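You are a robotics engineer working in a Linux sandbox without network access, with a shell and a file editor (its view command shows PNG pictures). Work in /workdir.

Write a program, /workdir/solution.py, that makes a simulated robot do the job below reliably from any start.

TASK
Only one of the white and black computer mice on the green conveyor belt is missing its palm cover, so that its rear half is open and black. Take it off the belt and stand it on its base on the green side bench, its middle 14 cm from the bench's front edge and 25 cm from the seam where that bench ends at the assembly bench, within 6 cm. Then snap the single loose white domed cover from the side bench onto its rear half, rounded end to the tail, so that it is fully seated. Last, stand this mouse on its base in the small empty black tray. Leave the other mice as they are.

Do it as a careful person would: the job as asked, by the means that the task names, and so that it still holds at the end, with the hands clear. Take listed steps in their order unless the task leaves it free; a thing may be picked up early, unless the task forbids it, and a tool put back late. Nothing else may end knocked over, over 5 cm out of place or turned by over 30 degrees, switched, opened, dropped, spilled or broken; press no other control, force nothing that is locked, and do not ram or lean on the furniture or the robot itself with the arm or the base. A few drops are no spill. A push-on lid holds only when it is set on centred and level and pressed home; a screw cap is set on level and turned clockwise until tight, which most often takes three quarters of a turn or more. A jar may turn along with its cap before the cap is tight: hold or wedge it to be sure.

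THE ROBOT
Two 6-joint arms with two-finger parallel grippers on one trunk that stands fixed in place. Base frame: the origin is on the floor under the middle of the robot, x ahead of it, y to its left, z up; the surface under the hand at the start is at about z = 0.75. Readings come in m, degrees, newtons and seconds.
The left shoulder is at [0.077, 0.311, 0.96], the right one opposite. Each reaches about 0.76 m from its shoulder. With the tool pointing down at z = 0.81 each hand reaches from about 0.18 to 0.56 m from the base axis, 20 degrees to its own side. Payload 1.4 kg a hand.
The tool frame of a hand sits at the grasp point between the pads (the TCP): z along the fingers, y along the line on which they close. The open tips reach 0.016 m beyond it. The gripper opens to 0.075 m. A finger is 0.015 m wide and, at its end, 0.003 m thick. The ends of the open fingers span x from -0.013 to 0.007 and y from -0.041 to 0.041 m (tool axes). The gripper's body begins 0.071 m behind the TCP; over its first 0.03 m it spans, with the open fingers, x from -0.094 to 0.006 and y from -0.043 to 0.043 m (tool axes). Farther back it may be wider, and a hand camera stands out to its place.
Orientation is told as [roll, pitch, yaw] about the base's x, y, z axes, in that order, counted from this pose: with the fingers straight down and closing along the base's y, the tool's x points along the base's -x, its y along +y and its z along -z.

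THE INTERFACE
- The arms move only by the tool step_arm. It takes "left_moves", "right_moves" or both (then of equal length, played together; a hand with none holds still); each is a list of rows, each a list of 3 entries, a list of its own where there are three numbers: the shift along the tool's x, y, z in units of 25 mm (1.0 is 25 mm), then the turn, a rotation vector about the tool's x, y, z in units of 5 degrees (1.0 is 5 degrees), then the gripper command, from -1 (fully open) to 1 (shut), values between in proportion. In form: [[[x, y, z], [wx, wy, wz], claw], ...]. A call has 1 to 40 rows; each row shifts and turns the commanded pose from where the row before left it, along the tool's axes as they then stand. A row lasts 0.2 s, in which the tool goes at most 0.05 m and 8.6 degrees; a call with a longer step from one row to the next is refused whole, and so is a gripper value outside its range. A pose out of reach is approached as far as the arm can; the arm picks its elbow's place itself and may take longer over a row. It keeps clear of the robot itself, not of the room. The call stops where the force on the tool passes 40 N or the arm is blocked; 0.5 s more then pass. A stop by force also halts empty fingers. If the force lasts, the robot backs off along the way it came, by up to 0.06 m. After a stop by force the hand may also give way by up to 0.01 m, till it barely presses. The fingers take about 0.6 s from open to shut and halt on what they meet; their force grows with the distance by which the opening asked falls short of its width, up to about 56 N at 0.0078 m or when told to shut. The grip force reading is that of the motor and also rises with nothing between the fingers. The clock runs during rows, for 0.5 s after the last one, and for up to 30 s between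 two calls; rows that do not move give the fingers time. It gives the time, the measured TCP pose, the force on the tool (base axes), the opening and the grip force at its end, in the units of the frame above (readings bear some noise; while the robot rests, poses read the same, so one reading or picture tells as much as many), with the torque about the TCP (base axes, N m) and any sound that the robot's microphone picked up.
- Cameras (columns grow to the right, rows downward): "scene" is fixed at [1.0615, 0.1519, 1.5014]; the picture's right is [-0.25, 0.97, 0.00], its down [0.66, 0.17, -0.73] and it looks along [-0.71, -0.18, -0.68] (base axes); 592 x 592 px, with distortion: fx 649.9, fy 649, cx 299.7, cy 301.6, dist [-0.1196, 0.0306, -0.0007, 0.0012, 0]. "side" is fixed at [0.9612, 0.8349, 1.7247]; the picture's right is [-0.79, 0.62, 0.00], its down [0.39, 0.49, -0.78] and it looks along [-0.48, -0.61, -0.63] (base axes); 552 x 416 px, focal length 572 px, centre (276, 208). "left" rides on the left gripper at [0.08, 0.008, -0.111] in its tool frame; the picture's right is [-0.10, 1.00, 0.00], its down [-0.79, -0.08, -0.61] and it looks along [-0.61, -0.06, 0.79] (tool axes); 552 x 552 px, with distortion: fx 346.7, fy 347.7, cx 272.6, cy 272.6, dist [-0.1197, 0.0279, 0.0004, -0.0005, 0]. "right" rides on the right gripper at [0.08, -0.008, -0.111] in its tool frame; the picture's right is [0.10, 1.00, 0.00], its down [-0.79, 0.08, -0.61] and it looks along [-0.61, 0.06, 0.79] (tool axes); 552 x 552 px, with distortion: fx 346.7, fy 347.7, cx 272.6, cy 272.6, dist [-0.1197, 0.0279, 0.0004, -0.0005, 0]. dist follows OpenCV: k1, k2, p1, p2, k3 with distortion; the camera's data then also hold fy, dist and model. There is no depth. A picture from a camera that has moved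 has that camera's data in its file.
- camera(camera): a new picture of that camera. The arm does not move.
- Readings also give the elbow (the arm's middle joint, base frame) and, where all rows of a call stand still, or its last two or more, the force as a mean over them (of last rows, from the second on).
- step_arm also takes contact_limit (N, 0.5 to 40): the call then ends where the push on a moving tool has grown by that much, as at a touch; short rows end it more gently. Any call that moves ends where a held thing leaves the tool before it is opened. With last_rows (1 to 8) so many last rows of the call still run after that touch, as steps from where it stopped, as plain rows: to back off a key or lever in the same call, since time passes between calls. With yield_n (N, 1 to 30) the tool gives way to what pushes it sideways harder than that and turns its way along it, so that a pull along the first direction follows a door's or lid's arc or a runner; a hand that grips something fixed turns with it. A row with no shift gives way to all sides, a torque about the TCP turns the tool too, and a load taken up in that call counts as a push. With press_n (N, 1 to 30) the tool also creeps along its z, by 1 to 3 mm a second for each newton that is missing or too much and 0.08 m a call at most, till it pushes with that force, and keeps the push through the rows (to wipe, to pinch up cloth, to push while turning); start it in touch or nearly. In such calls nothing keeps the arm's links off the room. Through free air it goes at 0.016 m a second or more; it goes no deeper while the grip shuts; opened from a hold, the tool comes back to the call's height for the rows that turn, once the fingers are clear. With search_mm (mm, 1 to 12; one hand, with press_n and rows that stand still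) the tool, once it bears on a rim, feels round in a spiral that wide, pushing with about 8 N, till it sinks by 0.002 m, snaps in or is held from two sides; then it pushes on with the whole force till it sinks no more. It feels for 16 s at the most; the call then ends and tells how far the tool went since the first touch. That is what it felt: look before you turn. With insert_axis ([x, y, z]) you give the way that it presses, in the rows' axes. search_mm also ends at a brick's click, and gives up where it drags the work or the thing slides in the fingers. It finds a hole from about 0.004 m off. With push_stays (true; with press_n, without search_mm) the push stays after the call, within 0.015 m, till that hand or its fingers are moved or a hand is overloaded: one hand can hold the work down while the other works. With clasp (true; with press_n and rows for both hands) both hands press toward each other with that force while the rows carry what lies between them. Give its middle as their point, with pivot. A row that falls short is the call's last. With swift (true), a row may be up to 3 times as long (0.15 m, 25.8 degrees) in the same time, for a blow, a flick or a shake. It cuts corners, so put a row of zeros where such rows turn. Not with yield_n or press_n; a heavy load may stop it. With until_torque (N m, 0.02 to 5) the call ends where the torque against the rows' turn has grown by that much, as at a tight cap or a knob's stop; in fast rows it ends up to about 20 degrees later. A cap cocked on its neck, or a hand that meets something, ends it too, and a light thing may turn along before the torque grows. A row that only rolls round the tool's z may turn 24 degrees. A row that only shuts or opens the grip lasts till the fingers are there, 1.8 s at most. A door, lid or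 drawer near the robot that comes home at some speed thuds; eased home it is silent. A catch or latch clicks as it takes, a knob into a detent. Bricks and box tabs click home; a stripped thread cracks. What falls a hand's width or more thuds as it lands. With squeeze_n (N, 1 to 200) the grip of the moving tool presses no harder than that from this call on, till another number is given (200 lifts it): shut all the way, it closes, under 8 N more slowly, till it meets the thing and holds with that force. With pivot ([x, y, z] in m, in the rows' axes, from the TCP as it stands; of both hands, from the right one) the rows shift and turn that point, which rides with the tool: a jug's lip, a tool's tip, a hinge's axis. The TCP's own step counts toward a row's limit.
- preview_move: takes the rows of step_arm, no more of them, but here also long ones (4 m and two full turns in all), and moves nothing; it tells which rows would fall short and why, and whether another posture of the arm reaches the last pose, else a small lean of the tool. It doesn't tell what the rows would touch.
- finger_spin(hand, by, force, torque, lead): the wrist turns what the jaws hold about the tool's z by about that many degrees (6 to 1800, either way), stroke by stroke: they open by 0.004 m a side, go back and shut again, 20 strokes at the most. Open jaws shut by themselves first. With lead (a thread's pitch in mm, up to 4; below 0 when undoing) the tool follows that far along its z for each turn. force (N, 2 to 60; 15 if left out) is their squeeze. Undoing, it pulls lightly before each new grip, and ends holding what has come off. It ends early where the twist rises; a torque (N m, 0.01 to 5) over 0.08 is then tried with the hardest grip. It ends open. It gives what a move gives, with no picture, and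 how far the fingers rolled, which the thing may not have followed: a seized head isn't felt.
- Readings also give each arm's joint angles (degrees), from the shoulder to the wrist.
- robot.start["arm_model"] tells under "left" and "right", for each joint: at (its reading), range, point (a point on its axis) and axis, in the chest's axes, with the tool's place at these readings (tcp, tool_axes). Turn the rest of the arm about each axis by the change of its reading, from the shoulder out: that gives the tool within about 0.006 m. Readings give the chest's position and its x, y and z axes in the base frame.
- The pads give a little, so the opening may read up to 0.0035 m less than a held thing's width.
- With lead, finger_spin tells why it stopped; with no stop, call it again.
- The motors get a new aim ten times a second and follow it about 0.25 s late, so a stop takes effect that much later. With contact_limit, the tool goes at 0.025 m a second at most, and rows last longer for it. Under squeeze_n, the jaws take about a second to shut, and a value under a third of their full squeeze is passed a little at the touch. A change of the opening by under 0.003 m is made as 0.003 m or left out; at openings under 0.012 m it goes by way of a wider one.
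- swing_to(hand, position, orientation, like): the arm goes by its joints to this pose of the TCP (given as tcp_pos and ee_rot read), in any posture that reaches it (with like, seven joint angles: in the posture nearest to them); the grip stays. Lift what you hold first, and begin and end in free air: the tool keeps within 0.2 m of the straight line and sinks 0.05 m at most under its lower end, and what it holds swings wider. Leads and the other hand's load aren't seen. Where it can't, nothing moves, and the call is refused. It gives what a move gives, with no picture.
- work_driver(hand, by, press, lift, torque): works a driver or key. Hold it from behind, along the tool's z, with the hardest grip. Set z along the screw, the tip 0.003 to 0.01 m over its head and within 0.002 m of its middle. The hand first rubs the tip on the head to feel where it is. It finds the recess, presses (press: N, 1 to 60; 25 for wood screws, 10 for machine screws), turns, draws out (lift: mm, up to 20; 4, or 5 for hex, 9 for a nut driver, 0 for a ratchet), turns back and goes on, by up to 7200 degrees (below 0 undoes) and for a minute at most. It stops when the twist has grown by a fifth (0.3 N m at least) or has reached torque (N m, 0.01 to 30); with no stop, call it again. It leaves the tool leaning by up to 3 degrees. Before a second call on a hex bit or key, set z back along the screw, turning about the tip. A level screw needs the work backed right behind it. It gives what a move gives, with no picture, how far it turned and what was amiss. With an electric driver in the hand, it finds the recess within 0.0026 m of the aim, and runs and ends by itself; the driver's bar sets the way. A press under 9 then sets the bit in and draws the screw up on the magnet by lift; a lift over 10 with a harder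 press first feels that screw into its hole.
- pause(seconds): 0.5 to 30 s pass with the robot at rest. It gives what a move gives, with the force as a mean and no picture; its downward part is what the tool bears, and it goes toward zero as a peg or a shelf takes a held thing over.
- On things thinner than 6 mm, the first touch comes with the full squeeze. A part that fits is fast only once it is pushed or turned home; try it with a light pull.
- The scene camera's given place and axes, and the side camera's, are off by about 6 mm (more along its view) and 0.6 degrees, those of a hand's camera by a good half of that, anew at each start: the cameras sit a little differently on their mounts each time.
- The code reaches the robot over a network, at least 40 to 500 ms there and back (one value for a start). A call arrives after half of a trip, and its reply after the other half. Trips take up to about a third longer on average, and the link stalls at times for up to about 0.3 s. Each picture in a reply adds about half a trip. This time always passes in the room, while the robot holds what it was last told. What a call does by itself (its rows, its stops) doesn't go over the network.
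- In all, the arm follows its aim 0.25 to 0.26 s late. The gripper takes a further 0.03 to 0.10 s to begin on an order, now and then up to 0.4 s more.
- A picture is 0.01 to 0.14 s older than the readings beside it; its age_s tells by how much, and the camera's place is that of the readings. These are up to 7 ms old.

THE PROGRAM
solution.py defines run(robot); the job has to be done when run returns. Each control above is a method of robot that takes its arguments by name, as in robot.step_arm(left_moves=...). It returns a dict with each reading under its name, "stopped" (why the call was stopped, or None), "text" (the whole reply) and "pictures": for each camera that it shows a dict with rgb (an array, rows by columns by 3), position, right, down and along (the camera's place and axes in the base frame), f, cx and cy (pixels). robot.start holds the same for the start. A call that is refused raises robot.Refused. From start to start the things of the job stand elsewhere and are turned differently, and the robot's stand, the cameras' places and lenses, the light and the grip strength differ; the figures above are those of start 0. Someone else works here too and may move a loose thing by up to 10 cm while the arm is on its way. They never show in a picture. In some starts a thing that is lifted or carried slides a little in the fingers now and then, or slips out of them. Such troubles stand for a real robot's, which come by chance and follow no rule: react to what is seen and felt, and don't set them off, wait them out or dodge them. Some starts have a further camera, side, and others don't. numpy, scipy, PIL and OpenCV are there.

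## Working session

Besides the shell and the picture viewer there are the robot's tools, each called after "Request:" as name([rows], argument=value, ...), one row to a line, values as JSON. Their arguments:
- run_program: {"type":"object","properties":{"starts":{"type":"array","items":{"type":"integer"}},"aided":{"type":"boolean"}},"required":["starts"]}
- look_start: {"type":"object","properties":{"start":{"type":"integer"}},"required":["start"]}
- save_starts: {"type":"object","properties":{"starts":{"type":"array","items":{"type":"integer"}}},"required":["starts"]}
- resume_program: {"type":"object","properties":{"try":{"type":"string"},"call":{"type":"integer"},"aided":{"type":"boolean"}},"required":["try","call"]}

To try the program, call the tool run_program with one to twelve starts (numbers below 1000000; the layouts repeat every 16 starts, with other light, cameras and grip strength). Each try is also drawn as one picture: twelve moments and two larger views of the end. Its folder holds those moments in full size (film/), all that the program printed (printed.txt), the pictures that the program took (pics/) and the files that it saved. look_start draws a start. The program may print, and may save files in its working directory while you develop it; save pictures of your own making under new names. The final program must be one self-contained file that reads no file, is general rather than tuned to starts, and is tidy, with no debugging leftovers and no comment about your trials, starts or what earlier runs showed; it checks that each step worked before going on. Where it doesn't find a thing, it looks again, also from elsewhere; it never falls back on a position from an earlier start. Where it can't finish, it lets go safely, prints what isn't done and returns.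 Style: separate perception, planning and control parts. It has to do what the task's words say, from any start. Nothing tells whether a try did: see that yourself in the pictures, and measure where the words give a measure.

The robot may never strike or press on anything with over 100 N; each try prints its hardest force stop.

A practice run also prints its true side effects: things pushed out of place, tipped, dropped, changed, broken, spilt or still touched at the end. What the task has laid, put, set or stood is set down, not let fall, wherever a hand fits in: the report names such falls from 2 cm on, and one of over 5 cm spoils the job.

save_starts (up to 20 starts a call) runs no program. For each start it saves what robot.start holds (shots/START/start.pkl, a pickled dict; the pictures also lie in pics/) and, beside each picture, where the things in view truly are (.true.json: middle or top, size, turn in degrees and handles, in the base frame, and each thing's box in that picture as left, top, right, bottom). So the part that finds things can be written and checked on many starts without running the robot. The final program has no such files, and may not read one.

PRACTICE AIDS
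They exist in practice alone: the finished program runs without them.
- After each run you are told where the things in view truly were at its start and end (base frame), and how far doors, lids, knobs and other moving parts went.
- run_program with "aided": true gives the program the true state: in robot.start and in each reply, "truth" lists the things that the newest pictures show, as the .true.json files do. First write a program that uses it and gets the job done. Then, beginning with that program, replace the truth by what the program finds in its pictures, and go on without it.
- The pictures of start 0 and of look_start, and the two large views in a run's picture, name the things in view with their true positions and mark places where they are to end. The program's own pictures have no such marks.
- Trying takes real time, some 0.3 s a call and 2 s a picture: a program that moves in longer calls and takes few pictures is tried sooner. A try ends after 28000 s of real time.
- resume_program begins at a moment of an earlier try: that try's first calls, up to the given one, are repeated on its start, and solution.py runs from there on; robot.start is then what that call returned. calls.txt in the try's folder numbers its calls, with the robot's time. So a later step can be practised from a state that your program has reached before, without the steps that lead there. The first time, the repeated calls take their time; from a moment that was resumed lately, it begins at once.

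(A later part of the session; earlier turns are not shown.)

Request:
run_program(starts=[200000,200001,200002,200003,200004,200005,200006,200007,200008,200009,200010,200011])

```text
start 200000: the program ran to its end; ended at 271 s after 168 calls; force stops 0; side effects: none; picture: runs/034_start200000/film.png
truly, at the start (base frame, m): loose-covered mouse middle [0.583, 0.174, 0.772], turned 64.0 degrees; side bench top [0.34, 0.08, 0.75], turned -90.0 degrees; black tray top [0.318, -0.278, 0.754], turned 28.0 degrees; white palm cover middle [0.34, -0.07, 0.762], turned -90.0 degrees; bag of light guides middle [0.355, 0.5, 0.798], turned -90.0 degrees; black parts tray middle [0.318, -0.278, 0.76], turned 28.0 degrees; frosted light guide middle [0.515, -0.215, 0.757], turned -81.0 degrees; frosted light guide middle [0.53, -0.238, 0.759], turned 0.0 degrees; frosted light guide middle [0.543, -0.225, 0.752], turned -157.0 degrees; frosted light guide middle [0.545, -0.239, 0.758], turned -134.0 degrees; frosted light guide middle [0.548, -0.251, 0.76], turned -110.0 degrees; frosted light guide middle [0.555, -0.264, 0.77], turned -180.0 degrees; frosted light guide middle [0.556, -0.268, 0.761], turned -111.0 degrees; left mouse button middle [0.558, -0.024, 0.78], turned to -0.0 degrees (shut 0.0, open 1.0); frosted light guide middle [0.57, -0.252, 0.767], turned 52.0 degrees; scroll wheel middle [0.555, -0.004, 0.777], turned to -0.0 degrees (shut 0.0, open 360.0)
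truly, at the end (base frame, m): loose-covered mouse middle [0.32, -0.279, 0.773], turned 20.0 degrees; side bench top [0.34, 0.08, 0.75], turned -90.0 degrees; black tray top [0.318, -0.278, 0.754], turned 28.0 degrees; bag of light guides middle [0.355, 0.5, 0.798], turned -90.0 degrees; right mouse button middle [0.312, -0.31, 0.781], turned to -0.0 degrees (shut 0.0, open 1.0); scroll wheel middle [0.332, -0.312, 0.778], turned to -0.0 degrees (shut 0.0, open 360.0); yellow speed button middle [0.323, -0.288, 0.788], slid to -0.0 (shut 0.0, open 0.001); left mouse button middle [0.346, -0.298, 0.781], turned to -0.0 degrees (shut 0.0, open 1.0); frosted light guide middle [0.316, -0.269, 0.782], turned 20.0 degrees; yellow thumb button middle [0.353, -0.281, 0.776], slid to -0.0 (shut 0.0, open 0.001); black parts tray middle [0.318, -0.278, 0.76], turned 28.0 degrees; white palm cover middle [0.307, -0.243, 0.778], turned 19.0 degrees; left mouse button middle [0.554, 0.639, 0.78], turned to -0.0 degrees (shut 0.0, open 1.0); right mouse button middle [0.574, 0.318, 0.78], turned to -0.0 degrees (shut 0.0, open 1.0); scroll wheel middle [0.566, 0.3, 0.777], turned to -0.0 degrees (shut 0.0, open 360.0); frosted light guide middle [0.53, -0.238, 0.759], turned 0.0 degrees
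truly, parts that move: left mouse button turns from 0 (shut) to 1 (open) degrees: -0 at the start, -0 to -0 on the way, -0 at the end; scroll wheel turns from 0 (shut) to 360 (open) degrees: -0 at the start, -0 to -0 on the way, -0 at the end; left mouse button turns from 0 (shut) to 1 (open) degrees: -0 at the start, -0 to -0 on the way, -0 at the end; right mouse button turns from 0 (shut) to 1 (open) degrees: -0 at the start, -0 to -0 on the way, -0 at the end; right mouse button turns from 0 (shut) to 1 (open) degrees: -0 at the start, -0 to -0 on the way, -0 at the end; left mouse button turns from 0 (shut) to 1 (open) degrees: -0 at the start, -0 to -0 on the way, -0 at the end; yellow speed button slides from 0 (shut) to 1 (open) mm: -0 at the start, -0 to -0 on the way, -0 at the end; yellow thumb button slides from 0 (shut) to 1 (open) mm: -0 at the start, -0 to -0 on the way, -0 at the end
Done.
end 168 t=271

start 200001: the program ran to its end; ended at 275 s after 156 calls; force stops 0; side effects: none; picture: runs/034_start200001/film.png
truly, at the start (base frame, m): loose-covered mouse middle [0.527, 0.211, 0.772], turned -153.0 degrees; side bench top [0.29, 0.13, 0.75], turned -90.0 degrees; black tray top [0.233, -0.307, 0.754], turned 3.0 degrees; white palm cover middle [0.29, -0.02, 0.762], turned -90.0 degrees; bag of light guides middle [0.305, 0.551, 0.798], turned -90.0 degrees; frosted light guide middle [0.465, -0.165, 0.757], turned -81.0 degrees; frosted light guide middle [0.48, -0.188, 0.759], turned 0.0 degrees; frosted light guide middle [0.493, -0.175, 0.752], turned -157.0 degrees; frosted light guide middle [0.495, -0.189, 0.758], turned -134.0 degrees; left mouse button middle [0.508, 0.026, 0.78], turned to -0.0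 degrees (shut 0.0, open 1.0); frosted light guide middle [0.498, -0.201, 0.76], turned -110.0 degrees; yellow thumb button middle [0.518, 0.01, 0.775], slid to -0.0 (shut 0.0, open 0.001); frosted light guide middle [0.505, -0.214, 0.77], turned -179.0 degrees; scroll wheel middle [0.505, 0.046, 0.777], turned to -0.0 degrees (shut 0.0, open 360.0); frosted light guide middle [0.506, -0.218, 0.761], turned -111.0 degrees; yellow speed button middle [0.529, 0.039, 0.787], slid to -0.0 (shut 0.0, open 0.001)
truly, at the end (base frame, m): loose-covered mouse middle [0.234, -0.304, 0.773], turned -156.0 degrees; side bench top [0.29, 0.13, 0.75], turned -90.0 degrees; black tray top [0.233, -0.307, 0.754], turned 3.0 degrees; bag of light guides middle [0.305, 0.551, 0.798], turned -90.0 degrees; white palm cover middle [0.25, -0.339, 0.778], turned -156.0 degrees; frosted light guide middle [0.239, -0.314, 0.782], turned -156.0 degrees; yellow speed button middle [0.23, -0.295, 0.788], slid to -0.0 (shut 0.0, open 0.001); yellow thumb button middle [0.201, -0.305, 0.776], slid to -0.0 (shut 0.0, open 0.001); black parts tray middle [0.233, -0.307, 0.76], turned 3.0 degrees; left mouse button middle [0.207, -0.287, 0.781], turned to -0.0 degrees (shut 0.0, open 1.0); right mouse button middle [0.24, -0.272, 0.781], turned to -0.0 degrees (shut 0.0, open 1.0); scroll wheel middle [0.22, -0.273, 0.778], turned to 0.0 degrees (shut 0.0, open 360.0); right mouse button middle [0.524, 0.368, 0.78], turned to -0.0 degrees (shut 0.0, open 1.0); scroll wheel middle [0.516, 0.35, 0.777], turned to -0.0 degrees (shut 0.0, open 360.0); left mouse button middle [0.524, 0.332, 0.78], turned to -0.0 degrees (shut 0.0, open 1.0); yellow speed button middle [0.541, 0.35, 0.787], slid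 to -0.0 (shut 0.0, open 0.001)
truly, parts that move: left mouse button turns from 0 (shut) to 1 (open) degrees: -0 at the start, -0 to -0 on the way, -0 at the end; yellow thumb button slides from 0 (shut) to 1 (open) mm: -0 at the start, -0 to -0 on the way, -0 at the end; scroll wheel turns from 0 (shut) to 360 (open) degrees: -0 at the start, -0 to -0 on the way, 0 at the end; yellow speed button slides from 0 (shut) to 1 (open) mm: -0 at the start, -0 to -0 on the way, -0 at the end; right mouse button turns from 0 (shut) to 1 (open) degrees: -0 at the start, -0 to -0 on the way, -0 at the end; scroll wheel turns from 0 (shut) to 360 (open) degrees: -0 at the start, -0 to -0 on the way, -0 at the end; left mouse button turns from 0 (shut) to 1 (open) degrees: -0 at the start, -0 to -0 on the way, -0 at the end; left mouse button turns from 0 (shut) to 1 (open) degrees: -0 at the start, -0 to -0 on the way, -0 at the end
Done.
end 156 t=275

start 200002: the program ran to its end; ended at 327 s after 153 calls; force stops 0; side effects: none; picture: runs/034_start200002/film.png
truly, at the start (base frame, m): loose-covered mouse middle [0.607, 0.21, 0.772], turned 120.0 degrees; side bench top [0.34, 0.13, 0.75], turned -90.0 degrees; black tray top [0.272, -0.299, 0.754], turned 167.0 degrees; bag of light guides middle [0.355, 0.55, 0.798], turned -90.0 degrees; white palm cover middle [0.34, -0.02, 0.762], turned -90.0 degrees; frosted light guide middle [0.515, -0.165, 0.757], turned -81.0 degrees; black parts tray middle [0.272, -0.299, 0.76], turned 167.0 degrees; frosted light guide middle [0.53, -0.188, 0.759], turned 0.0 degrees; frosted light guide middle [0.543, -0.175, 0.752], turned -157.0 degrees; frosted light guide middle [0.545, -0.189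, 0.758], turned -134.0 degrees; left mouse button middle [0.558, 0.026, 0.78], turned to -0.0 degrees (shut 0.0, open 1.0); frosted light guide middle [0.548, -0.201, 0.76], turned -110.0 degrees; yellow thumb button middle [0.568, 0.01, 0.775], slid to -0.0 (shut 0.0, open 0.001); frosted light guide middle [0.555, -0.214, 0.77], turned -180.0 degrees; scroll wheel middle [0.555, 0.046, 0.777], turned to -0.0 degrees (shut 0.0, open 360.0); left mouse button middle [0.554, 0.689, 0.78], turned to -0.0 degrees (shut 0.0, open 1.0)
truly, at the end (base frame, m): loose-covered mouse middle [0.27, -0.3, 0.773], turned 166.0 degrees; side bench top [0.34, 0.13, 0.75], turned -90.0 degrees; black tray top [0.272, -0.299, 0.754], turned 167.0 degrees; bag of light guides middle [0.355, 0.55, 0.798], turned -90.0 degrees; white palm cover middle [0.261, -0.337, 0.778], turned 168.0 degrees; frosted light guide middle [0.267, -0.31, 0.782], turned 166.0 degrees; yellow speed button middle [0.272, -0.29, 0.788], slid to -0.0 (shut 0.0, open 0.001); right mouse button middle [0.294, -0.278, 0.781], turned to -0.0 degrees (shut 0.0, open 1.0); yellow thumb button middle [0.243, -0.28, 0.776], slid to -0.0 (shut 0.0, open 0.001); black parts tray middle [0.272, -0.299, 0.76], turned 167.0 degrees; left mouse button middle [0.258, -0.27, 0.781], turned to -0.0 degrees (shut 0.0, open 1.0); scroll wheel middle [0.278, -0.266, 0.778], turned to -0.0 degrees (shut 0.0, open 360.0); right mouse button middle [0.574, 0.368, 0.78], turned to -0.0 degrees (shut 0.0, open 1.0); scroll wheel middle [0.566, 0.35, 0.777], turned to -0.0 degrees (shut 0.0, open 360.0); left mouse button middle [0.574, 0.332, 0.78], turned to -0.0 degrees (shut 0.0, open 1.0); yellow speed button middle [0.591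, 0.35, 0.787], slid to -0.0 (shut 0.0, open 0.001)
truly, parts that move: left mouse button turns from 0 (shut) to 1 (open) degrees: -0 at the start, -0 to -0 on the way, -0 at the end; yellow thumb button slides from 0 (shut) to 1 (open) mm: -0 at the start, -0 to -0 on the way, -0 at the end; scroll wheel turns from 0 (shut) to 360 (open) degrees: -0 at the start, -0 to -0 on the way, -0 at the end; left mouse button turns from 0 (shut) to 1 (open) degrees: -0 at the start, -0 to -0 on the way, -0 at the end; left mouse button turns from 0 (shut) to 1 (open) degrees: -0 at the start, -0 to -0 on the way, -0 at the end; right mouse button turns from 0 (shut) to 1 (open) degrees: -0 at the start, -0 to -0 on the way, -0 at the end; left mouse button turns from 0 (shut) to 1 (open) degrees: -0 at the start, -0 to -0 on the way, -0 at the end; yellow speed button slides from 0 (shut) to 1 (open) mm: -0 at the start, -0 to -0 on the way, -0 at the end
Done.
end 153 t=326

start 200003: the program ran to its end; ended at 270 s after 160 calls; force stops 0; side effects: none; picture: runs/034_start200003/film.png
truly, at the start (base frame, m): loose-covered mouse middle [0.597, 0.141, 0.772], turned -150.0 degrees; side bench top [0.34, 0.08, 0.75], turned -90.0 degrees; black tray top [0.317, -0.334, 0.754], turned -41.0 degrees; white palm cover middle [0.34, -0.07, 0.762], turned -90.0 degrees; black parts tray middle [0.317, -0.334, 0.76], turned -41.0 degrees; bag of light guides middle [0.355, 0.5, 0.798], turned -90.0 degrees; frosted light guide middle [0.515, -0.215, 0.757], turned -81.0 degrees; frosted light guide middle [0.53, -0.238, 0.759], turned 0.0 degrees; frosted light guide middle [0.543, -0.225, 0.752], turned -157.0 degrees; frosted light guide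 middle [0.545, -0.239, 0.758], turned -134.0 degrees; frosted light guide middle [0.548, -0.251, 0.76], turned -110.0 degrees; frosted light guide middle [0.555, -0.264, 0.77], turned -180.0 degrees; frosted light guide middle [0.556, -0.268, 0.761], turned -111.0 degrees; frosted light guide middle [0.57, -0.252, 0.767], turned 52.0 degrees; frosted light guide middle [0.562, -0.274, 0.754], turned -131.0 degrees; frosted light guide middle [0.57, -0.275, 0.762], turned -8.0 degrees
truly, at the end (base frame, m): loose-covered mouse middle [0.322, -0.334, 0.773], turned -49.0 degrees; side bench top [0.34, 0.08, 0.75], turned -90.0 degrees; black tray top [0.317, -0.334, 0.754], turned -41.0 degrees; bag of light guides middle [0.355, 0.5, 0.798], turned -90.0 degrees; left mouse button middle [0.314, -0.365, 0.781], turned to -0.0 degrees (shut 0.0, open 1.0); scroll wheel middle [0.296, -0.357, 0.778], turned to -0.0 degrees (shut 0.0, open 360.0); yellow speed button middle [0.315, -0.34, 0.788], slid to -0.0 (shut 0.0, open 0.001); yellow thumb button middle [0.333, -0.365, 0.776], slid to -0.0 (shut 0.0, open 0.001); right mouse button middle [0.29, -0.338, 0.781], turned to -0.0 degrees (shut 0.0, open 1.0); frosted light guide middle [0.33, -0.327, 0.782], turned -49.0 degrees; black parts tray middle [0.317, -0.334, 0.76], turned -41.0 degrees; white palm cover middle [0.351, -0.308, 0.778], turned -49.0 degrees; right mouse button middle [0.574, 0.318, 0.78], turned to -0.0 degrees (shut 0.0, open 1.0); scroll wheel middle [0.566, 0.3, 0.777], turned to -0.0 degrees (shut 0.0, open 360.0); frosted light guide middle [0.53, -0.238, 0.759], turned 0.0 degrees; frosted light guide middle [0.556, -0.268, 0.761], turned -111.0 degrees
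truly, parts that move: left mouse button turns from 0 (shut) to 1 (open) degrees: -0 at the start, -0 to -0 on the way, -0 at the end; scroll wheel turns from 0 (shut) to 360 (open) degrees: -0 at the start, -0 to -0 on the way, -0 at the end; right mouse button turns from 0 (shut) to 1 (open) degrees: -0 at the start, -0 to -0 on the way, -0 at the end; scroll wheel turns from 0 (shut) to 360 (open) degrees: -0 at the start, -0 to -0 on the way, -0 at the end; right mouse button turns from 0 (shut) to 1 (open) degrees: -0 at the start, -0 to -0 on the way, -0 at the end; scroll wheel turns from 0 (shut) to 360 (open) degrees: -0 at the start, -0 to -0 on the way, -0 at the end; left mouse button turns from 0 (shut) to 1 (open) degrees: -0 at the start, -0 to -0 on the way, -0 at the end; left mouse button turns from 0 (shut) to 1 (open) degrees: -0 at the start, -0 to -0 on the way, -0 at the end
Done.
end 160 t=270

start 200004: the program ran to its end; ended at 308 s after 158 calls; force stops 0; side effects: none; picture: runs/034_start200004/film.png
truly, at the start (base frame, m): loose-covered mouse middle [0.577, 0.2, 0.772], turned -74.0 degrees; side bench top [0.34, 0.13, 0.75], turned -90.0 degrees; black tray top [0.292, -0.299, 0.754], turned 143.0 degrees; bag of light guides middle [0.355, 0.55, 0.798], turned -90.0 degrees; white palm cover middle [0.34, -0.02, 0.762], turned -90.0 degrees; black parts tray middle [0.292, -0.299, 0.76], turned 143.0 degrees; frosted light guide middle [0.515, -0.165, 0.757], turned -81.0 degrees; frosted light guide middle [0.53, -0.188, 0.759], turned 0.0 degrees; frosted light guide middle [0.543, -0.175, 0.752], turned -157.0 degrees; frosted light guide middle [0.545, -0.189, 0.758], turned -134.0 degrees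; frosted light guide middle [0.548, -0.201, 0.76], turned -110.0 degrees; frosted light guide middle [0.555, -0.214, 0.77], turned -180.0 degrees; frosted light guide middle [0.556, -0.218, 0.761], turned -111.0 degrees; left mouse button middle [0.558, 0.026, 0.78], turned to -0.0 degrees (shut 0.0, open 1.0); frosted light guide middle [0.57, -0.202, 0.767], turned 52.0 degrees; yellow thumb button middle [0.568, 0.01, 0.775], slid to -0.0 (shut 0.0, open 0.001)
truly, at the end (base frame, m): loose-covered mouse middle [0.295, -0.299, 0.773], turned -44.0 degrees; side bench top [0.34, 0.13, 0.75], turned -90.0 degrees; black tray top [0.292, -0.299, 0.754], turned 143.0 degrees; bag of light guides middle [0.355, 0.55, 0.798], turned -90.0 degrees; left mouse button middle [0.29, -0.331, 0.781], turned to -0.0 degrees (shut 0.0, open 1.0); yellow thumb button middle [0.308, -0.33, 0.776], slid to -0.0 (shut 0.0, open 0.001); scroll wheel middle [0.271, -0.324, 0.778], turned to 0.0 degrees (shut 0.0, open 360.0); yellow speed button middle [0.288, -0.306, 0.788], slid to -0.0 (shut 0.0, open 0.001); right mouse button middle [0.263, -0.306, 0.781], turned to -0.0 degrees (shut 0.0, open 1.0); frosted light guide middle [0.303, -0.292, 0.782], turned -44.0 degrees; black parts tray middle [0.292, -0.299, 0.76], turned 143.0 degrees; white palm cover middle [0.322, -0.272, 0.778], turned -44.0 degrees; right mouse button middle [0.574, 0.368, 0.78], turned to -0.0 degrees (shut 0.0, open 1.0); scroll wheel middle [0.566, 0.35, 0.777], turned to -0.0 degrees (shut 0.0, open 360.0); left mouse button middle [0.574, 0.332, 0.78], turned to -0.0 degrees (shut 0.0, open 1.0); yellow speed button middle [0.591, 0.35, 0.787], slid to -0.0 (shut 0.0, open 0.001)
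truly, parts that move: left mouse button turns from 0 (shut) to 1 (open) degrees: -0 at the start, -0 to -0 on the way, -0 at the end; yellow thumb button slides from 0 (shut) to 1 (open) mm: -0 at the start, -0 to -0 on the way, -0 at the end; right mouse button turns from 0 (shut) to 1 (open) degrees: -0 at the start, -0 to -0 on the way, -0 at the end; scroll wheel turns from 0 (shut) to 360 (open) degrees: -0 at the start, -0 to -0 on the way, 0 at the end; left mouse button turns from 0 (shut) to 1 (open) degrees: -0 at the start, -0 to -0 on the way, -0 at the end; yellow speed button slides from 0 (shut) to 1 (open) mm: -0 at the start, -0 to -0 on the way, -0 at the end; left mouse button turns from 0 (shut) to 1 (open) degrees: -0 at the start, -0 to -0 on the way, -0 at the end; right mouse button turns from 0 (shut) to 1 (open) degrees: -0 at the start, -0 to -0 on the way, -0 at the end
Done.
end 158 t=307

start 200005: the program ran to its end; ended at 323 s after 155 calls; force stops 0; side effects: none; picture: runs/034_start200005/film.png
truly, at the start (base frame, m): loose-covered mouse middle [0.636, 0.129, 0.772], turned -155.0 degrees; side bench top [0.34, 0.08, 0.75], turned -90.0 degrees; black tray top [0.35, -0.358, 0.754], turned -168.0 degrees; bag of light guides middle [0.355, 0.5, 0.798], turned -90.0 degrees; white palm cover middle [0.34, -0.07, 0.762], turned -90.0 degrees; black parts tray middle [0.35, -0.358, 0.76], turned -168.0 degrees; frosted light guide middle [0.515, -0.215, 0.757], turned -81.0 degrees; frosted light guide middle [0.53, -0.238, 0.759], turned 0.0 degrees; frosted light guide middle [0.545, -0.239, 0.758], turned -134.0 degrees; frosted light guide middle [0.543, -0.225, 0.752], turned -157.0 degrees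; frosted light guide middle [0.548, -0.251, 0.76], turned -110.0 degrees; frosted light guide middle [0.555, -0.264, 0.77], turned -180.0 degrees; left mouse button middle [0.554, 0.639, 0.78], turned to -0.0 degrees (shut 0.0, open 1.0); yellow thumb button middle [0.564, 0.623, 0.775], slid to -0.0 (shut 0.0, open 0.001); frosted light guide middle [0.556, -0.268, 0.761], turned -111.0 degrees; scroll wheel middle [0.55, 0.659, 0.777], turned to -0.0 degrees (shut 0.0, open 360.0)
truly, at the end (base frame, m): loose-covered mouse middle [0.35, -0.36, 0.773], turned 5.0 degrees; side bench top [0.34, 0.08, 0.75], turned -90.0 degrees; black tray top [0.35, -0.358, 0.754], turned -168.0 degrees; bag of light guides middle [0.355, 0.5, 0.798], turned -90.0 degrees; right mouse button middle [0.334, -0.389, 0.781], turned to -0.0 degrees (shut 0.0, open 1.0); yellow speed button middle [0.351, -0.37, 0.788], slid to -0.0 (shut 0.0, open 0.001); scroll wheel middle [0.353, -0.395, 0.778], turned to 0.0 degrees (shut 0.0, open 360.0); left mouse button middle [0.371, -0.385, 0.781], turned to -0.0 degrees (shut 0.0, open 1.0); frosted light guide middle [0.349, -0.35, 0.782], turned 5.0 degrees; yellow thumb button middle [0.382, -0.37, 0.776], slid to -0.0 (shut 0.0, open 0.001); white palm cover middle [0.347, -0.322, 0.778], turned 6.0 degrees; black parts tray middle [0.35, -0.358, 0.76], turned -168.0 degrees; left mouse button middle [0.554, 0.639, 0.78], turned to -0.0 degrees (shut 0.0, open 1.0); yellow thumb button middle [0.564, 0.623, 0.775], slid to -0.0 (shut 0.0, open 0.001); scroll wheel middle [0.55, 0.659, 0.777], turned to -0.0 degrees (shut 0.0, open 360.0); right mouse button middle [0.574, 0.318, 0.78], turned to -0.0 degrees (shut 0.0, open 1.0)
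truly, parts that move: left mouse button turns from 0 (shut) to 1 (open) degrees: -0 at the start, -0 to -0 on the way, -0 at the end; yellow thumb button slides from 0 (shut) to 1 (open) mm: -0 at the start, -0 to -0 on the way, -0 at the end; scroll wheel turns from 0 (shut) to 360 (open) degrees: -0 at the start, -0 to -0 on the way, 0 at the end; scroll wheel turns from 0 (shut) to 360 (open) degrees: -0 at the start, -0 to -0 on the way, -0 at the end; right mouse button turns from 0 (shut) to 1 (open) degrees: -0 at the start, -0 to 0.1 on the way, -0 at the end; scroll wheel turns from 0 (shut) to 360 (open) degrees: -0 at the start, -0 to -0 on the way, -0 at the end; scroll wheel turns from 0 (shut) to 360 (open) degrees: -0 at the start, -0 to -0 on the way, -0 at the end; left mouse button turns from 0 (shut) to 1 (open) degrees: -0 at the start, -0 to -0 on the way, -0 at the end
Done.
end 155 t=322

start 200006: the program ran to its end; ended at 292 s after 156 calls; force stops 0; side effects: none; picture: runs/034_start200006/film.png
truly, at the start (base frame, m): loose-covered mouse middle [0.694, 0.196, 0.772], turned 77.0 degrees; side bench top [0.39, 0.13, 0.75], turned -90.0 degrees; black tray top [0.414, -0.223, 0.754], turned 88.0 degrees; white palm cover middle [0.39, -0.02, 0.762], turned -90.0 degrees; black parts tray middle [0.414, -0.223, 0.76], turned 88.0 degrees; scroll wheel middle [0.605, 0.046, 0.777], turned to -0.0 degrees (shut 0.0, open 360.0); frosted light guide middle [0.565, -0.165, 0.757], turned -81.0 degrees; right mouse button middle [0.618, 0.061, 0.78], turned to -0.0 degrees (shut 0.0, open 1.0); left mouse button middle [0.608, 0.026, 0.78], turned to -0.0 degrees (shut 0.0, open 1.0); yellow speed button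 middle [0.629, 0.039, 0.787], slid to -0.0 (shut 0.0, open 0.001); frosted light guide middle [0.58, -0.188, 0.759], turned 0.0 degrees; frosted light guide middle [0.593, -0.175, 0.752], turned -157.0 degrees; yellow thumb button middle [0.618, 0.01, 0.775], slid to -0.0 (shut 0.0, open 0.001); frosted light guide middle [0.595, -0.189, 0.758], turned -134.0 degrees; frosted light guide middle [0.598, -0.201, 0.76], turned -110.0 degrees; finished mouse middle [0.638, 0.037, 0.772], turned -105.0 degrees
truly, at the end (base frame, m): loose-covered mouse middle [0.413, -0.223, 0.773], turned 96.0 degrees; side bench top [0.39, 0.13, 0.75], turned -90.0 degrees; black tray top [0.414, -0.223, 0.754], turned 88.0 degrees; bag of light guides middle [0.405, 0.551, 0.798], turned -90.0 degrees; white palm cover middle [0.374, -0.227, 0.778], turned 95.0 degrees; frosted light guide middle [0.402, -0.224, 0.782], turned 96.0 degrees; yellow speed button middle [0.422, -0.222, 0.788], slid to -0.0 (shut 0.0, open 0.001); right mouse button middle [0.441, -0.239, 0.781], turned to -0.0 degrees (shut 0.0, open 1.0); black parts tray middle [0.414, -0.223, 0.76], turned 88.0 degrees; scroll wheel middle [0.447, -0.22, 0.778], turned to -0.0 degrees (shut 0.0, open 360.0); left mouse button middle [0.437, -0.202, 0.781], turned to -0.0 degrees (shut 0.0, open 1.0); yellow thumb button middle [0.422, -0.191, 0.776], slid to -0.0 (shut 0.0, open 0.001); scroll wheel middle [0.616, 0.35, 0.777], turned to -0.0 degrees (shut 0.0, open 360.0); right mouse button middle [0.624, 0.368, 0.78], turned to -0.0 degrees (shut 0.0, open 1.0); left mouse button middle [0.624, 0.332, 0.78], turned to -0.0 degrees (shut 0.0, open 1.0); yellow speed button middle [0.641, 0.35, 0.787], slid to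 -0.0 (shut 0.0, open 0.001)
truly, parts that move: scroll wheel turns from 0 (shut) to 360 (open) degrees: -0 at the start, -0 to -0 on the way, -0 at the end; right mouse button turns from 0 (shut) to 1 (open) degrees: -0 at the start, -0 to -0 on the way, -0 at the end; left mouse button turns from 0 (shut) to 1 (open) degrees: -0 at the start, -0 to -0 on the way, -0 at the end; yellow speed button slides from 0 (shut) to 1 (open) mm: -0 at the start, -0 to -0 on the way, -0 at the end; yellow thumb button slides from 0 (shut) to 1 (open) mm: -0 at the start, -0 to -0 on the way, -0 at the end; right mouse button turns from 0 (shut) to 1 (open) degrees: -0 at the start, -0 to -0 on the way, -0 at the end; left mouse button turns from 0 (shut) to 1 (open) degrees: -0 at the start, -0 to -0 on the way, -0 at the end; left mouse button turns from 0 (shut) to 1 (open) degrees: -0 at the start, -0 to -0 on the way, -0 at the end
Done.
end 156 t=291

start 200007: the program ran to its end; ended at 303 s after 154 calls; force stops 0; side effects: none; picture: runs/034_start200007/film.png
truly, at the start (base frame, m): loose-covered mouse middle [0.625, 0.195, 0.772], turned 99.0 degrees; side bench top [0.34, 0.08, 0.75], turned -90.0 degrees; black tray top [0.289, -0.324, 0.754], turned 54.0 degrees; bag of light guides middle [0.355, 0.5, 0.798], turned -90.0 degrees; black parts tray middle [0.289, -0.324, 0.76], turned 54.0 degrees; white palm cover middle [0.34, -0.07, 0.762], turned -90.0 degrees; frosted light guide middle [0.515, -0.215, 0.757], turned -81.0 degrees; frosted light guide middle [0.53, -0.238, 0.759], turned 0.0 degrees; frosted light guide middle [0.545, -0.239, 0.758], turned -134.0 degrees; frosted light guide middle [0.543, -0.225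, 0.752], turned -157.0 degrees; frosted light guide middle [0.548, -0.251, 0.76], turned -110.0 degrees; frosted light guide middle [0.555, -0.264, 0.77], turned -180.0 degrees; frosted light guide middle [0.556, -0.268, 0.761], turned -111.0 degrees; frosted light guide middle [0.57, -0.252, 0.767], turned 52.0 degrees; frosted light guide middle [0.562, -0.274, 0.754], turned -131.0 degrees; frosted light guide middle [0.57, -0.275, 0.762], turned -8.0 degrees
truly, at the end (base frame, m): loose-covered mouse middle [0.286, -0.324, 0.773], turned 54.0 degrees; side bench top [0.34, 0.08, 0.75], turned -90.0 degrees; black tray top [0.289, -0.324, 0.754], turned 54.0 degrees; bag of light guides middle [0.355, 0.5, 0.798], turned -90.0 degrees; right mouse button middle [0.297, -0.354, 0.781], turned to -0.0 degrees (shut 0.0, open 1.0); yellow speed button middle [0.294, -0.33, 0.788], slid to -0.0 (shut 0.0, open 0.001); scroll wheel middle [0.314, -0.344, 0.778], turned to -0.0 degrees (shut 0.0, open 360.0); frosted light guide middle [0.277, -0.318, 0.782], turned 54.0 degrees; left mouse button middle [0.318, -0.325, 0.781], turned to -0.0 degrees (shut 0.0, open 1.0); white palm cover middle [0.255, -0.301, 0.778], turned 54.0 degrees; yellow thumb button middle [0.314, -0.306, 0.776], slid to -0.0 (shut 0.0, open 0.001); black parts tray middle [0.289, -0.324, 0.76], turned 54.0 degrees; right mouse button middle [0.574, 0.318, 0.78], turned to -0.0 degrees (shut 0.0, open 1.0); scroll wheel middle [0.566, 0.3, 0.777], turned to -0.0 degrees (shut 0.0, open 360.0); frosted light guide middle [0.53, -0.238, 0.759], turned 0.0 degrees; frosted light guide middle [0.556, -0.268, 0.761], turned -111.0 degrees
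truly, parts that move: right mouse button turns from 0 (shut) to 1 (open) degrees: -0 at the start, -0 to -0 on the way, -0 at the end; scroll wheel turns from 0 (shut) to 360 (open) degrees: -0 at the start, -0 to -0 on the way, -0 at the end; right mouse button turns from 0 (shut) to 1 (open) degrees: -0 at the start, -0 to -0 on the way, -0 at the end; left mouse button turns from 0 (shut) to 1 (open) degrees: -0 at the start, -0 to -0 on the way, -0 at the end; yellow speed button slides from 0 (shut) to 1 (open) mm: -0 at the start, -0 to -0 on the way, -0 at the end; left mouse button turns from 0 (shut) to 1 (open) degrees: -0 at the start, -0 to -0 on the way, -0 at the end; yellow thumb button slides from 0 (shut) to 1 (open) mm: -0 at the start, -0 to -0 on the way, -0 at the end; left mouse button turns from 0 (shut) to 1 (open) degrees: -0 at the start, -0 to -0 on the way, -0 at the end
Done.
end 154 t=302

start 200008: the program ran to its end; ended at 264 s after 151 calls; force stops 0; side effects: none; picture: runs/034_start200008/film.png
truly, at the start (base frame, m): loose-covered mouse middle [0.695, 0.179, 0.772], turned -116.0 degrees; side bench top [0.34, 0.08, 0.75], turned -90.0 degrees; black tray top [0.366, -0.364, 0.754], turned -168.0 degrees; bag of light guides middle [0.355, 0.5, 0.798], turned -90.0 degrees; white palm cover middle [0.34, -0.07, 0.762], turned -90.0 degrees; black parts tray middle [0.366, -0.364, 0.76], turned -168.0 degrees; frosted light guide middle [0.515, -0.215, 0.757], turned -81.0 degrees; frosted light guide middle [0.53, -0.238, 0.759], turned 0.0 degrees; frosted light guide middle [0.545, -0.239, 0.758], turned -134.0 degrees; frosted light guide middle [0.548, -0.251, 0.76], turned -110.0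 degrees; frosted light guide middle [0.555, -0.264, 0.77], turned -180.0 degrees; frosted light guide middle [0.543, -0.225, 0.752], turned -157.0 degrees; frosted light guide middle [0.556, -0.268, 0.761], turned -111.0 degrees; frosted light guide middle [0.57, -0.252, 0.767], turned 52.0 degrees; frosted light guide middle [0.562, -0.274, 0.754], turned -131.0 degrees; frosted light guide middle [0.57, -0.275, 0.762], turned -8.0 degrees
truly, at the end (base frame, m): loose-covered mouse middle [0.367, -0.367, 0.773], turned 177.0 degrees; side bench top [0.34, 0.08, 0.75], turned -90.0 degrees; black tray top [0.366, -0.364, 0.754], turned -168.0 degrees; bag of light guides middle [0.355, 0.5, 0.798], turned -90.0 degrees; white palm cover middle [0.365, -0.406, 0.778], turned 177.0 degrees; frosted light guide middle [0.366, -0.378, 0.782], turned 177.0 degrees; yellow speed button middle [0.368, -0.357, 0.788], slid to -0.0 (shut 0.0, open 0.001); yellow thumb button middle [0.337, -0.353, 0.776], slid to -0.0 (shut 0.0, open 0.001); left mouse button middle [0.35, -0.34, 0.781], turned to -0.0 degrees (shut 0.0, open 1.0); scroll wheel middle [0.369, -0.333, 0.778], turned to -0.0 degrees (shut 0.0, open 360.0); right mouse button middle [0.387, -0.342, 0.781], turned to -0.0 degrees (shut 0.0, open 1.0); black parts tray middle [0.366, -0.364, 0.76], turned -168.0 degrees; left mouse button middle [0.554, 0.639, 0.78], turned to -0.0 degrees (shut 0.0, open 1.0); yellow thumb button middle [0.564, 0.623, 0.775], slid to -0.0 (shut 0.0, open 0.001); frosted light guide middle [0.53, -0.238, 0.759], turned 0.0 degrees; frosted light guide middle [0.555, -0.264, 0.77], turned -180.0 degrees
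truly, parts that move: left mouse button turns from 0 (shut) to 1 (open) degrees: -0 at the start, -0 to -0 on the way, -0 at the end; yellow thumb button slides from 0 (shut) to 1 (open) mm: -0 at the start, -0 to -0 on the way, -0 at the end; right mouse button turns from 0 (shut) to 1 (open) degrees: -0 at the start, -0 to -0 on the way, -0 at the end; scroll wheel turns from 0 (shut) to 360 (open) degrees: -0 at the start, -0 to -0 on the way, -0 at the end; right mouse button turns from 0 (shut) to 1 (open) degrees: -0 at the start, -0 to -0 on the way, -0 at the end; left mouse button turns from 0 (shut) to 1 (open) degrees: -0 at the start, -0 to -0 on the way, -0 at the end; yellow speed button slides from 0 (shut) to 1 (open) mm: -0 at the start, -0 to -0 on the way, -0 at the end; scroll wheel turns from 0 (shut) to 360 (open) degrees: -0 at the start, -0 to -0 on the way, -0 at the end
Done.
end 151 t=263

start 200009: the program ran to its end; ended at 271 s after 170 calls; force stops 0; side effects: none; picture: runs/034_start200009/film.png
truly, at the start (base frame, m): loose-covered mouse middle [0.631, 0.243, 0.772], turned -82.0 degrees; side bench top [0.34, 0.13, 0.75], turned -90.0 degrees; black tray top [0.361, -0.317, 0.754], turned 162.0 degrees; bag of light guides middle [0.355, 0.55, 0.798], turned -90.0 degrees; black parts tray middle [0.361, -0.317, 0.76], turned 162.0 degrees; white palm cover middle [0.34, -0.02, 0.762], turned -90.0 degrees; frosted light guide middle [0.515, -0.165, 0.757], turned -81.0 degrees; frosted light guide middle [0.53, -0.188, 0.759], turned 0.0 degrees; frosted light guide middle [0.545, -0.189, 0.758], turned -134.0 degrees; frosted light guide middle [0.548, -0.201, 0.76], turned -110.0 degrees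; frosted light guide middle [0.543, -0.175, 0.752], turned -157.0 degrees; frosted light guide middle [0.555, -0.214, 0.77], turned -180.0 degrees; frosted light guide middle [0.556, -0.218, 0.761], turned -111.0 degrees; frosted light guide middle [0.57, -0.202, 0.767], turned 52.0 degrees; frosted light guide middle [0.562, -0.224, 0.754], turned -131.0 degrees; frosted light guide middle [0.57, -0.225, 0.762], turned -8.0 degrees
truly, at the end (base frame, m): loose-covered mouse middle [0.36, -0.316, 0.773], turned -25.0 degrees; side bench top [0.34, 0.13, 0.75], turned -90.0 degrees; black tray top [0.361, -0.317, 0.754], turned 162.0 degrees; bag of light guides middle [0.355, 0.55, 0.798], turned -90.0 degrees; scroll wheel middle [0.345, -0.347, 0.778], turned to -0.0 degrees (shut 0.0, open 360.0); right mouse button middle [0.332, -0.332, 0.781], turned to -0.0 degrees (shut 0.0, open 1.0); left mouse button middle [0.365, -0.347, 0.781], turned to -0.0 degrees (shut 0.0, open 1.0); yellow speed button middle [0.356, -0.324, 0.788], slid to -0.0 (shut 0.0, open 0.001); yellow thumb button middle [0.382, -0.34, 0.776], slid to -0.0 (shut 0.0, open 0.001); frosted light guide middle [0.365, -0.306, 0.782], turned -25.0 degrees; black parts tray middle [0.361, -0.317, 0.76], turned 162.0 degrees; white palm cover middle [0.377, -0.281, 0.778], turned -25.0 degrees; right mouse button middle [0.574, 0.368, 0.78], turned to -0.0 degrees (shut 0.0, open 1.0); scroll wheel middle [0.566, 0.35, 0.777], turned to -0.0 degrees (shut 0.0, open 360.0); left mouse button middle [0.574, 0.332, 0.78], turned to -0.0 degrees (shut 0.0, open 1.0); yellow speed button middle [0.591, 0.35, 0.787], slid to -0.0 (shut 0.0, open 0.001)
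truly, parts that move: right mouse button turns from 0 (shut) to 1 (open) degrees: -0 at the start, -0 to -0 on the way, -0 at the end; scroll wheel turns from 0 (shut) to 360 (open) degrees: -0 at the start, -0 to -0 on the way, -0 at the end; left mouse button turns from 0 (shut) to 1 (open) degrees: -0 at the start, -0 to -0 on the way, -0 at the end; yellow speed button slides from 0 (shut) to 1 (open) mm: -0 at the start, -0 to -0 on the way, -0 at the end; left mouse button turns from 0 (shut) to 1 (open) degrees: -0 at the start, -0 to -0 on the way, -0 at the end; scroll wheel turns from 0 (shut) to 360 (open) degrees: -0 at the start, -0 to -0 on the way, -0 at the end; right mouse button turns from 0 (shut) to 1 (open) degrees: -0 at the start, -0 to -0 on the way, -0 at the end; right mouse button turns from 0 (shut) to 1 (open) degrees: -0 at the start, -0 to -0 on the way, -0 at the end
Done.
end 170 t=271

start 200010: the program ran to its end; ended at 273 s after 162 calls; force stops 0; side effects: none; picture: runs/034_start200010/film.png
truly, at the start (base frame, m): loose-covered mouse middle [0.696, 0.188, 0.772], turned -93.0 degrees; side bench top [0.39, 0.18, 0.75], turned -90.0 degrees; black tray top [0.421, -0.154, 0.754], turned 13.0 degrees; white palm cover middle [0.39, 0.03, 0.762], turned -90.0 degrees; black parts tray middle [0.421, -0.154, 0.76], turned 13.0 degrees; frosted light guide middle [0.565, -0.115, 0.757], turned -81.0 degrees; frosted light guide middle [0.58, -0.138, 0.759], turned 0.0 degrees; scroll wheel middle [0.605, 0.096, 0.777], turned to -0.0 degrees (shut 0.0, open 360.0); frosted light guide middle [0.593, -0.125, 0.752], turned -157.0 degrees; frosted light guide middle [0.595, -0.139, 0.758],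 turned -134.0 degrees; right mouse button middle [0.618, 0.111, 0.78], turned to -0.0 degrees (shut 0.0, open 1.0); frosted light guide middle [0.598, -0.151, 0.76], turned -110.0 degrees; left mouse button middle [0.608, 0.076, 0.78], turned to -0.0 degrees (shut 0.0, open 1.0); frosted light guide middle [0.605, -0.164, 0.77], turned -179.0 degrees; frosted light guide middle [0.606, -0.168, 0.761], turned -111.0 degrees; yellow speed button middle [0.629, 0.089, 0.787], slid to -0.0 (shut 0.0, open 0.001)
truly, at the end (base frame, m): loose-covered mouse middle [0.423, -0.157, 0.773], turned -167.0 degrees; side bench top [0.39, 0.18, 0.75], turned -90.0 degrees; black tray top [0.421, -0.154, 0.754], turned 13.0 degrees; bag of light guides middle [0.405, 0.601, 0.798], turned -90.0 degrees; white palm cover middle [0.431, -0.195, 0.778], turned -167.0 degrees; frosted light guide middle [0.425, -0.167, 0.782], turned -167.0 degrees; yellow thumb button middle [0.39, -0.152, 0.776], slid to -0.0 (shut 0.0, open 0.001); yellow speed button middle [0.42, -0.148, 0.788], slid to -0.0 (shut 0.0, open 0.001); scroll wheel middle [0.616, 0.4, 0.777], turned to -0.0 degrees (shut 0.0, open 360.0); right mouse button middle [0.624, 0.418, 0.78], turned to -0.0 degrees (shut 0.0, open 1.0); left mouse button middle [0.399, -0.135, 0.781], turned to -0.0 degrees (shut 0.0, open 1.0); black parts tray middle [0.421, -0.154, 0.76], turned 13.0 degrees; left mouse button middle [0.624, 0.382, 0.78], turned to -0.0 degrees (shut 0.0, open 1.0); yellow speed button middle [0.641, 0.4, 0.787], slid to -0.0 (shut 0.0, open 0.001); scroll wheel middle [0.415, -0.123, 0.778], turned to -0.0 degrees (shut 0.0, open 360.0); right mouse button middle [0.434, -0.127, 0.781], turned to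 -0.0 degrees (shut 0.0, open 1.0)
truly, parts that move: scroll wheel turns from 0 (shut) to 360 (open) degrees: -0 at the start, -0 to -0 on the way, -0 at the end; right mouse button turns from 0 (shut) to 1 (open) degrees: -0 at the start, -0 to 0.2 on the way, -0 at the end; left mouse button turns from 0 (shut) to 1 (open) degrees: -0 at the start, -0 to 0.3 on the way, -0 at the end; yellow speed button slides from 0 (shut) to 1 (open) mm: -0 at the start, -0 to -0 on the way, -0 at the end; yellow thumb button slides from 0 (shut) to 1 (open) mm: -0 at the start, -0 to -0 on the way, -0 at the end; scroll wheel turns from 0 (shut) to 360 (open) degrees: -0 at the start, -0 to -0 on the way, -0 at the end; right mouse button turns from 0 (shut) to 1 (open) degrees: -0 at the start, -0 to 1.2 on the way, 1.2 at the end; left mouse button turns from 0 (shut) to 1 (open) degrees: -0 at the start, -0 to 1.3 on the way, 1.3 at the end
Done.
end 162 t=273

start 200011: the program ran to its end; ended at 250 s after 151 calls; force stops 0; side effects: none; picture: runs/034_start200011/film.png
truly, at the start (base frame, m): loose-covered mouse middle [0.583, 0.157, 0.772], turned -99.0 degrees; side bench top [0.34, 0.13, 0.75], turned -90.0 degrees; black tray top [0.316, -0.187, 0.754], turned 36.0 degrees; bag of light guides middle [0.355, 0.55, 0.798], turned -90.0 degrees; white palm cover middle [0.34, -0.02, 0.762], turned -90.0 degrees; black parts tray middle [0.316, -0.187, 0.76], turned 36.0 degrees; left mouse button middle [0.554, 0.689, 0.78], turned to -0.0 degrees (shut 0.0, open 1.0); yellow thumb button middle [0.564, 0.673, 0.775], slid to -0.0 (shut 0.0, open 0.001); right mouse button middle [0.562, 0.724, 0.78], turned to -0.0 degrees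 (shut 0.0, open 1.0); right mouse button middle [0.574, 0.368, 0.78], turned to -0.0 degrees (shut 0.0, open 1.0); frosted light guide middle [0.515, -0.165, 0.757], turned -81.0 degrees; scroll wheel middle [0.566, 0.35, 0.777], turned to -0.0 degrees (shut 0.0, open 360.0); finished mouse middle [0.584, 0.7, 0.772], turned -104.0 degrees; yellow speed button middle [0.591, 0.35, 0.787], slid to -0.0 (shut 0.0, open 0.001); left mouse button middle [0.574, 0.332, 0.78], turned to -0.0 degrees (shut 0.0, open 1.0); frosted light guide middle [0.53, -0.188, 0.759], turned 0.0 degrees
truly, at the end (base frame, m): loose-covered mouse middle [0.317, -0.195, 0.773], turned -143.0 degrees; side bench top [0.34, 0.13, 0.75], turned -90.0 degrees; black tray top [0.316, -0.187, 0.754], turned 36.0 degrees; bag of light guides middle [0.355, 0.55, 0.798], turned -90.0 degrees; white palm cover middle [0.341, -0.225, 0.778], turned -143.0 degrees; frosted light guide middle [0.324, -0.203, 0.782], turned -143.0 degrees; yellow thumb button middle [0.285, -0.203, 0.776], slid to -0.0 (shut 0.0, open 0.001); yellow speed button middle [0.311, -0.187, 0.788], slid to -0.0 (shut 0.0, open 0.001); left mouse button middle [0.287, -0.185, 0.781], turned to -0.0 degrees (shut 0.0, open 1.0); black parts tray middle [0.316, -0.187, 0.76], turned 36.0 degrees; scroll wheel middle [0.296, -0.167, 0.778], turned to 0.0 degrees (shut 0.0, open 360.0); right mouse button middle [0.316, -0.163, 0.781], turned to -0.0 degrees (shut 0.0, open 1.0); right mouse button middle [0.574, 0.368, 0.78], turned to -0.0 degrees (shut 0.0, open 1.0); scroll wheel middle [0.566, 0.35, 0.777], turned to -0.0 degrees (shut 0.0, open 360.0); left mouse button middle [0.574, 0.332, 0.78], turned to -0.0 degrees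 (shut 0.0, open 1.0); yellow speed button middle [0.591, 0.35, 0.787], slid to -0.0 (shut 0.0, open 0.001)
truly, parts that move: left mouse button turns from 0 (shut) to 1 (open) degrees: -0 at the start, -0 to -0 on the way, -0 at the end; yellow thumb button slides from 0 (shut) to 1 (open) mm: -0 at the start, -0 to -0 on the way, -0 at the end; right mouse button turns from 0 (shut) to 1 (open) degrees: -0 at the start, -0 to -0 on the way, -0 at the end; right mouse button turns from 0 (shut) to 1 (open) degrees: -0 at the start, -0 to -0 on the way, -0 at the end; scroll wheel turns from 0 (shut) to 360 (open) degrees: -0 at the start, -0 to -0 on the way, 0 at the end; yellow speed button slides from 0 (shut) to 1 (open) mm: -0 at the start, -0 to -0 on the way, -0 at the end; left mouse button turns from 0 (shut) to 1 (open) degrees: -0 at the start, -0 to -0 on the way, -0 at the end; right mouse button turns from 0 (shut) to 1 (open) degrees: -0 at the start, -0 to -0 on the way, -0 at the end
Done.
end 151 t=250
```

View /workdir/runs/034_start200010/film.png

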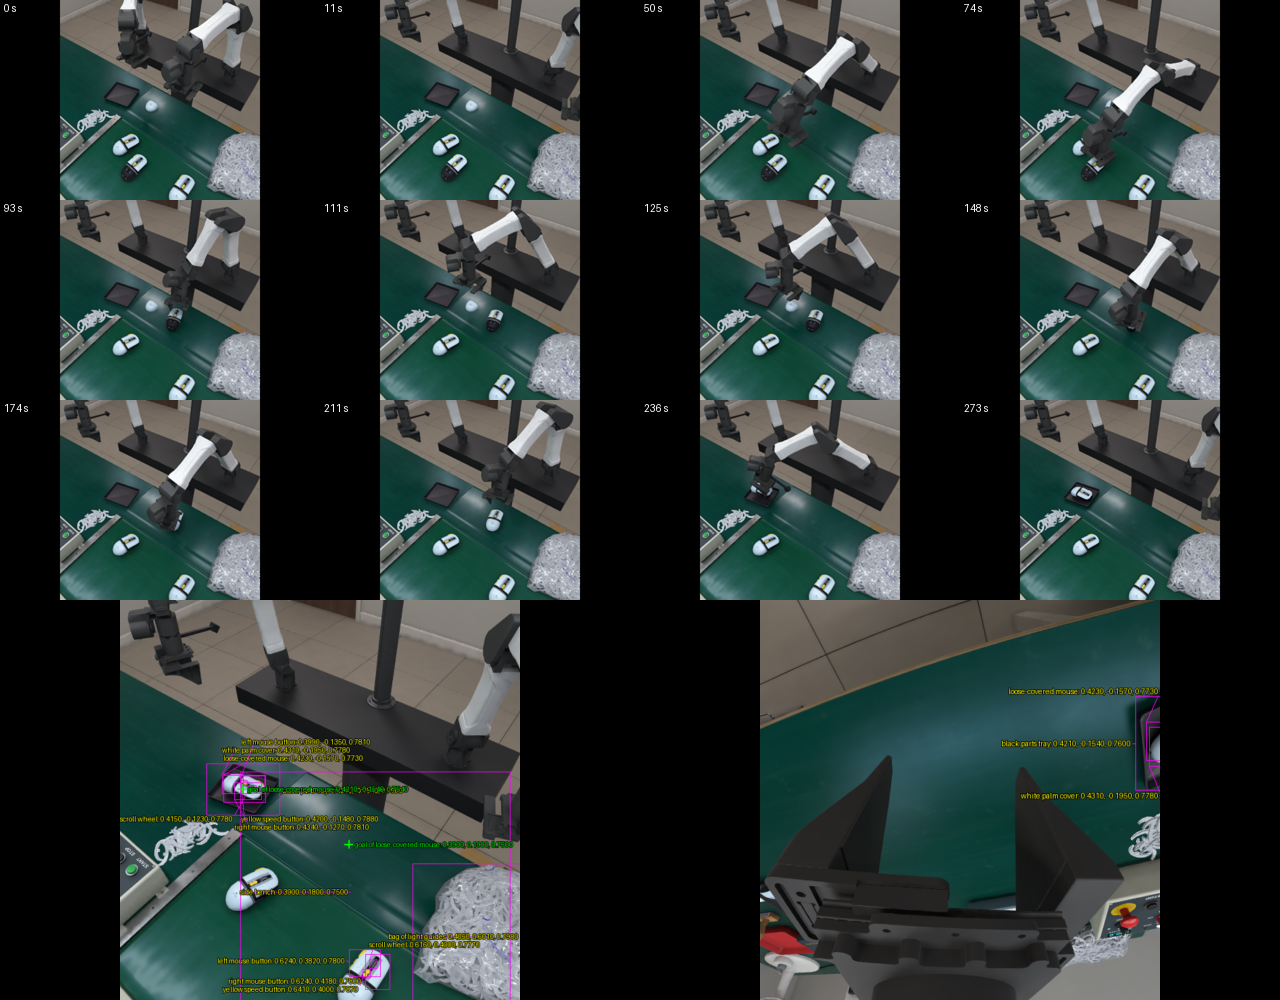

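```bash
cd /workdir/dev; ls ../runs/034_start200010; grep -vE "^\s+[.?]" ../runs/034_start200010/out.txt | cut -c1-170
```

```text
calls.txt
film
film.png
log.pkl
out.txt
pics
printed.txt
solution.py
# 0 t=0 survey
# 4 t=11 stand_on_bench
  plan 4 open mouse (693 190 750 h-2 l0) left y-38 h89 t32 -> (388 186 750 h15 l0) z22  room 25
  plan 7 open mouse (694 188 750 h-3 l1) left y-38 h89 t32 -> (388 186 750 h15 l0) z22  room 18
   ! 19 step_arm ['heard: click, click']
lowered 41 expected 25 went 27 F [1.7, 2.4, 3.0, 4.4, 7.2]
# 45 t=106 bring_cover
  plan 45 cover (386 30 749 h0 l0) left y24 h89 t0 -> (425 196 760 h15 l9) z50  room 50
  plan 49 cover (389 33 748 h0 l1) left y24 h89 t0 -> (426 196 765 h15 l8) z50  room 49
# 49 t=112 rehearse
  plan 55 cover (384 32 745 h0 l2) left y24 h89 t0 -> (424 197 762 h15 l9) z50  room 47
# 71 t=143 lay_cover
# 89 t=164 seat_cover
error 91 [ 0.5 -0.   0.8  0.3 -0.2 -0.2] True
# 91 t=166 press
   ! 98 step_arm ['heard: snap']
error 104 [ 0.3  0.3 -0.5 -0.  -0.3 -0.1] True
# 104 t=187 stand_in_tray
  plan 104 mouse (385 186 750 h15 l1) left y28 h89 t30 -> (416 -149 754 h-62 l1) z36  room 33
  plan 107 mouse (384 188 749 h15 l1) left y28 h89 t30 -> (416 -149 754 h-62 l1) z36  room 32
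# 107 t=192 rehearse
  plan 114 mouse (384 188 749 h15 l1) left y-40 h89 t24 -> (423 -157 757 h-77 l0) z36  room 25
lowered 152 expected 32 went 34 F [0.6, -0.5, -0.3, -0.2, 0.5]
in tray [  0.9  -1.9   1.3   0.1  -0.4 179.9] True
Done.
end 162 t=273
```

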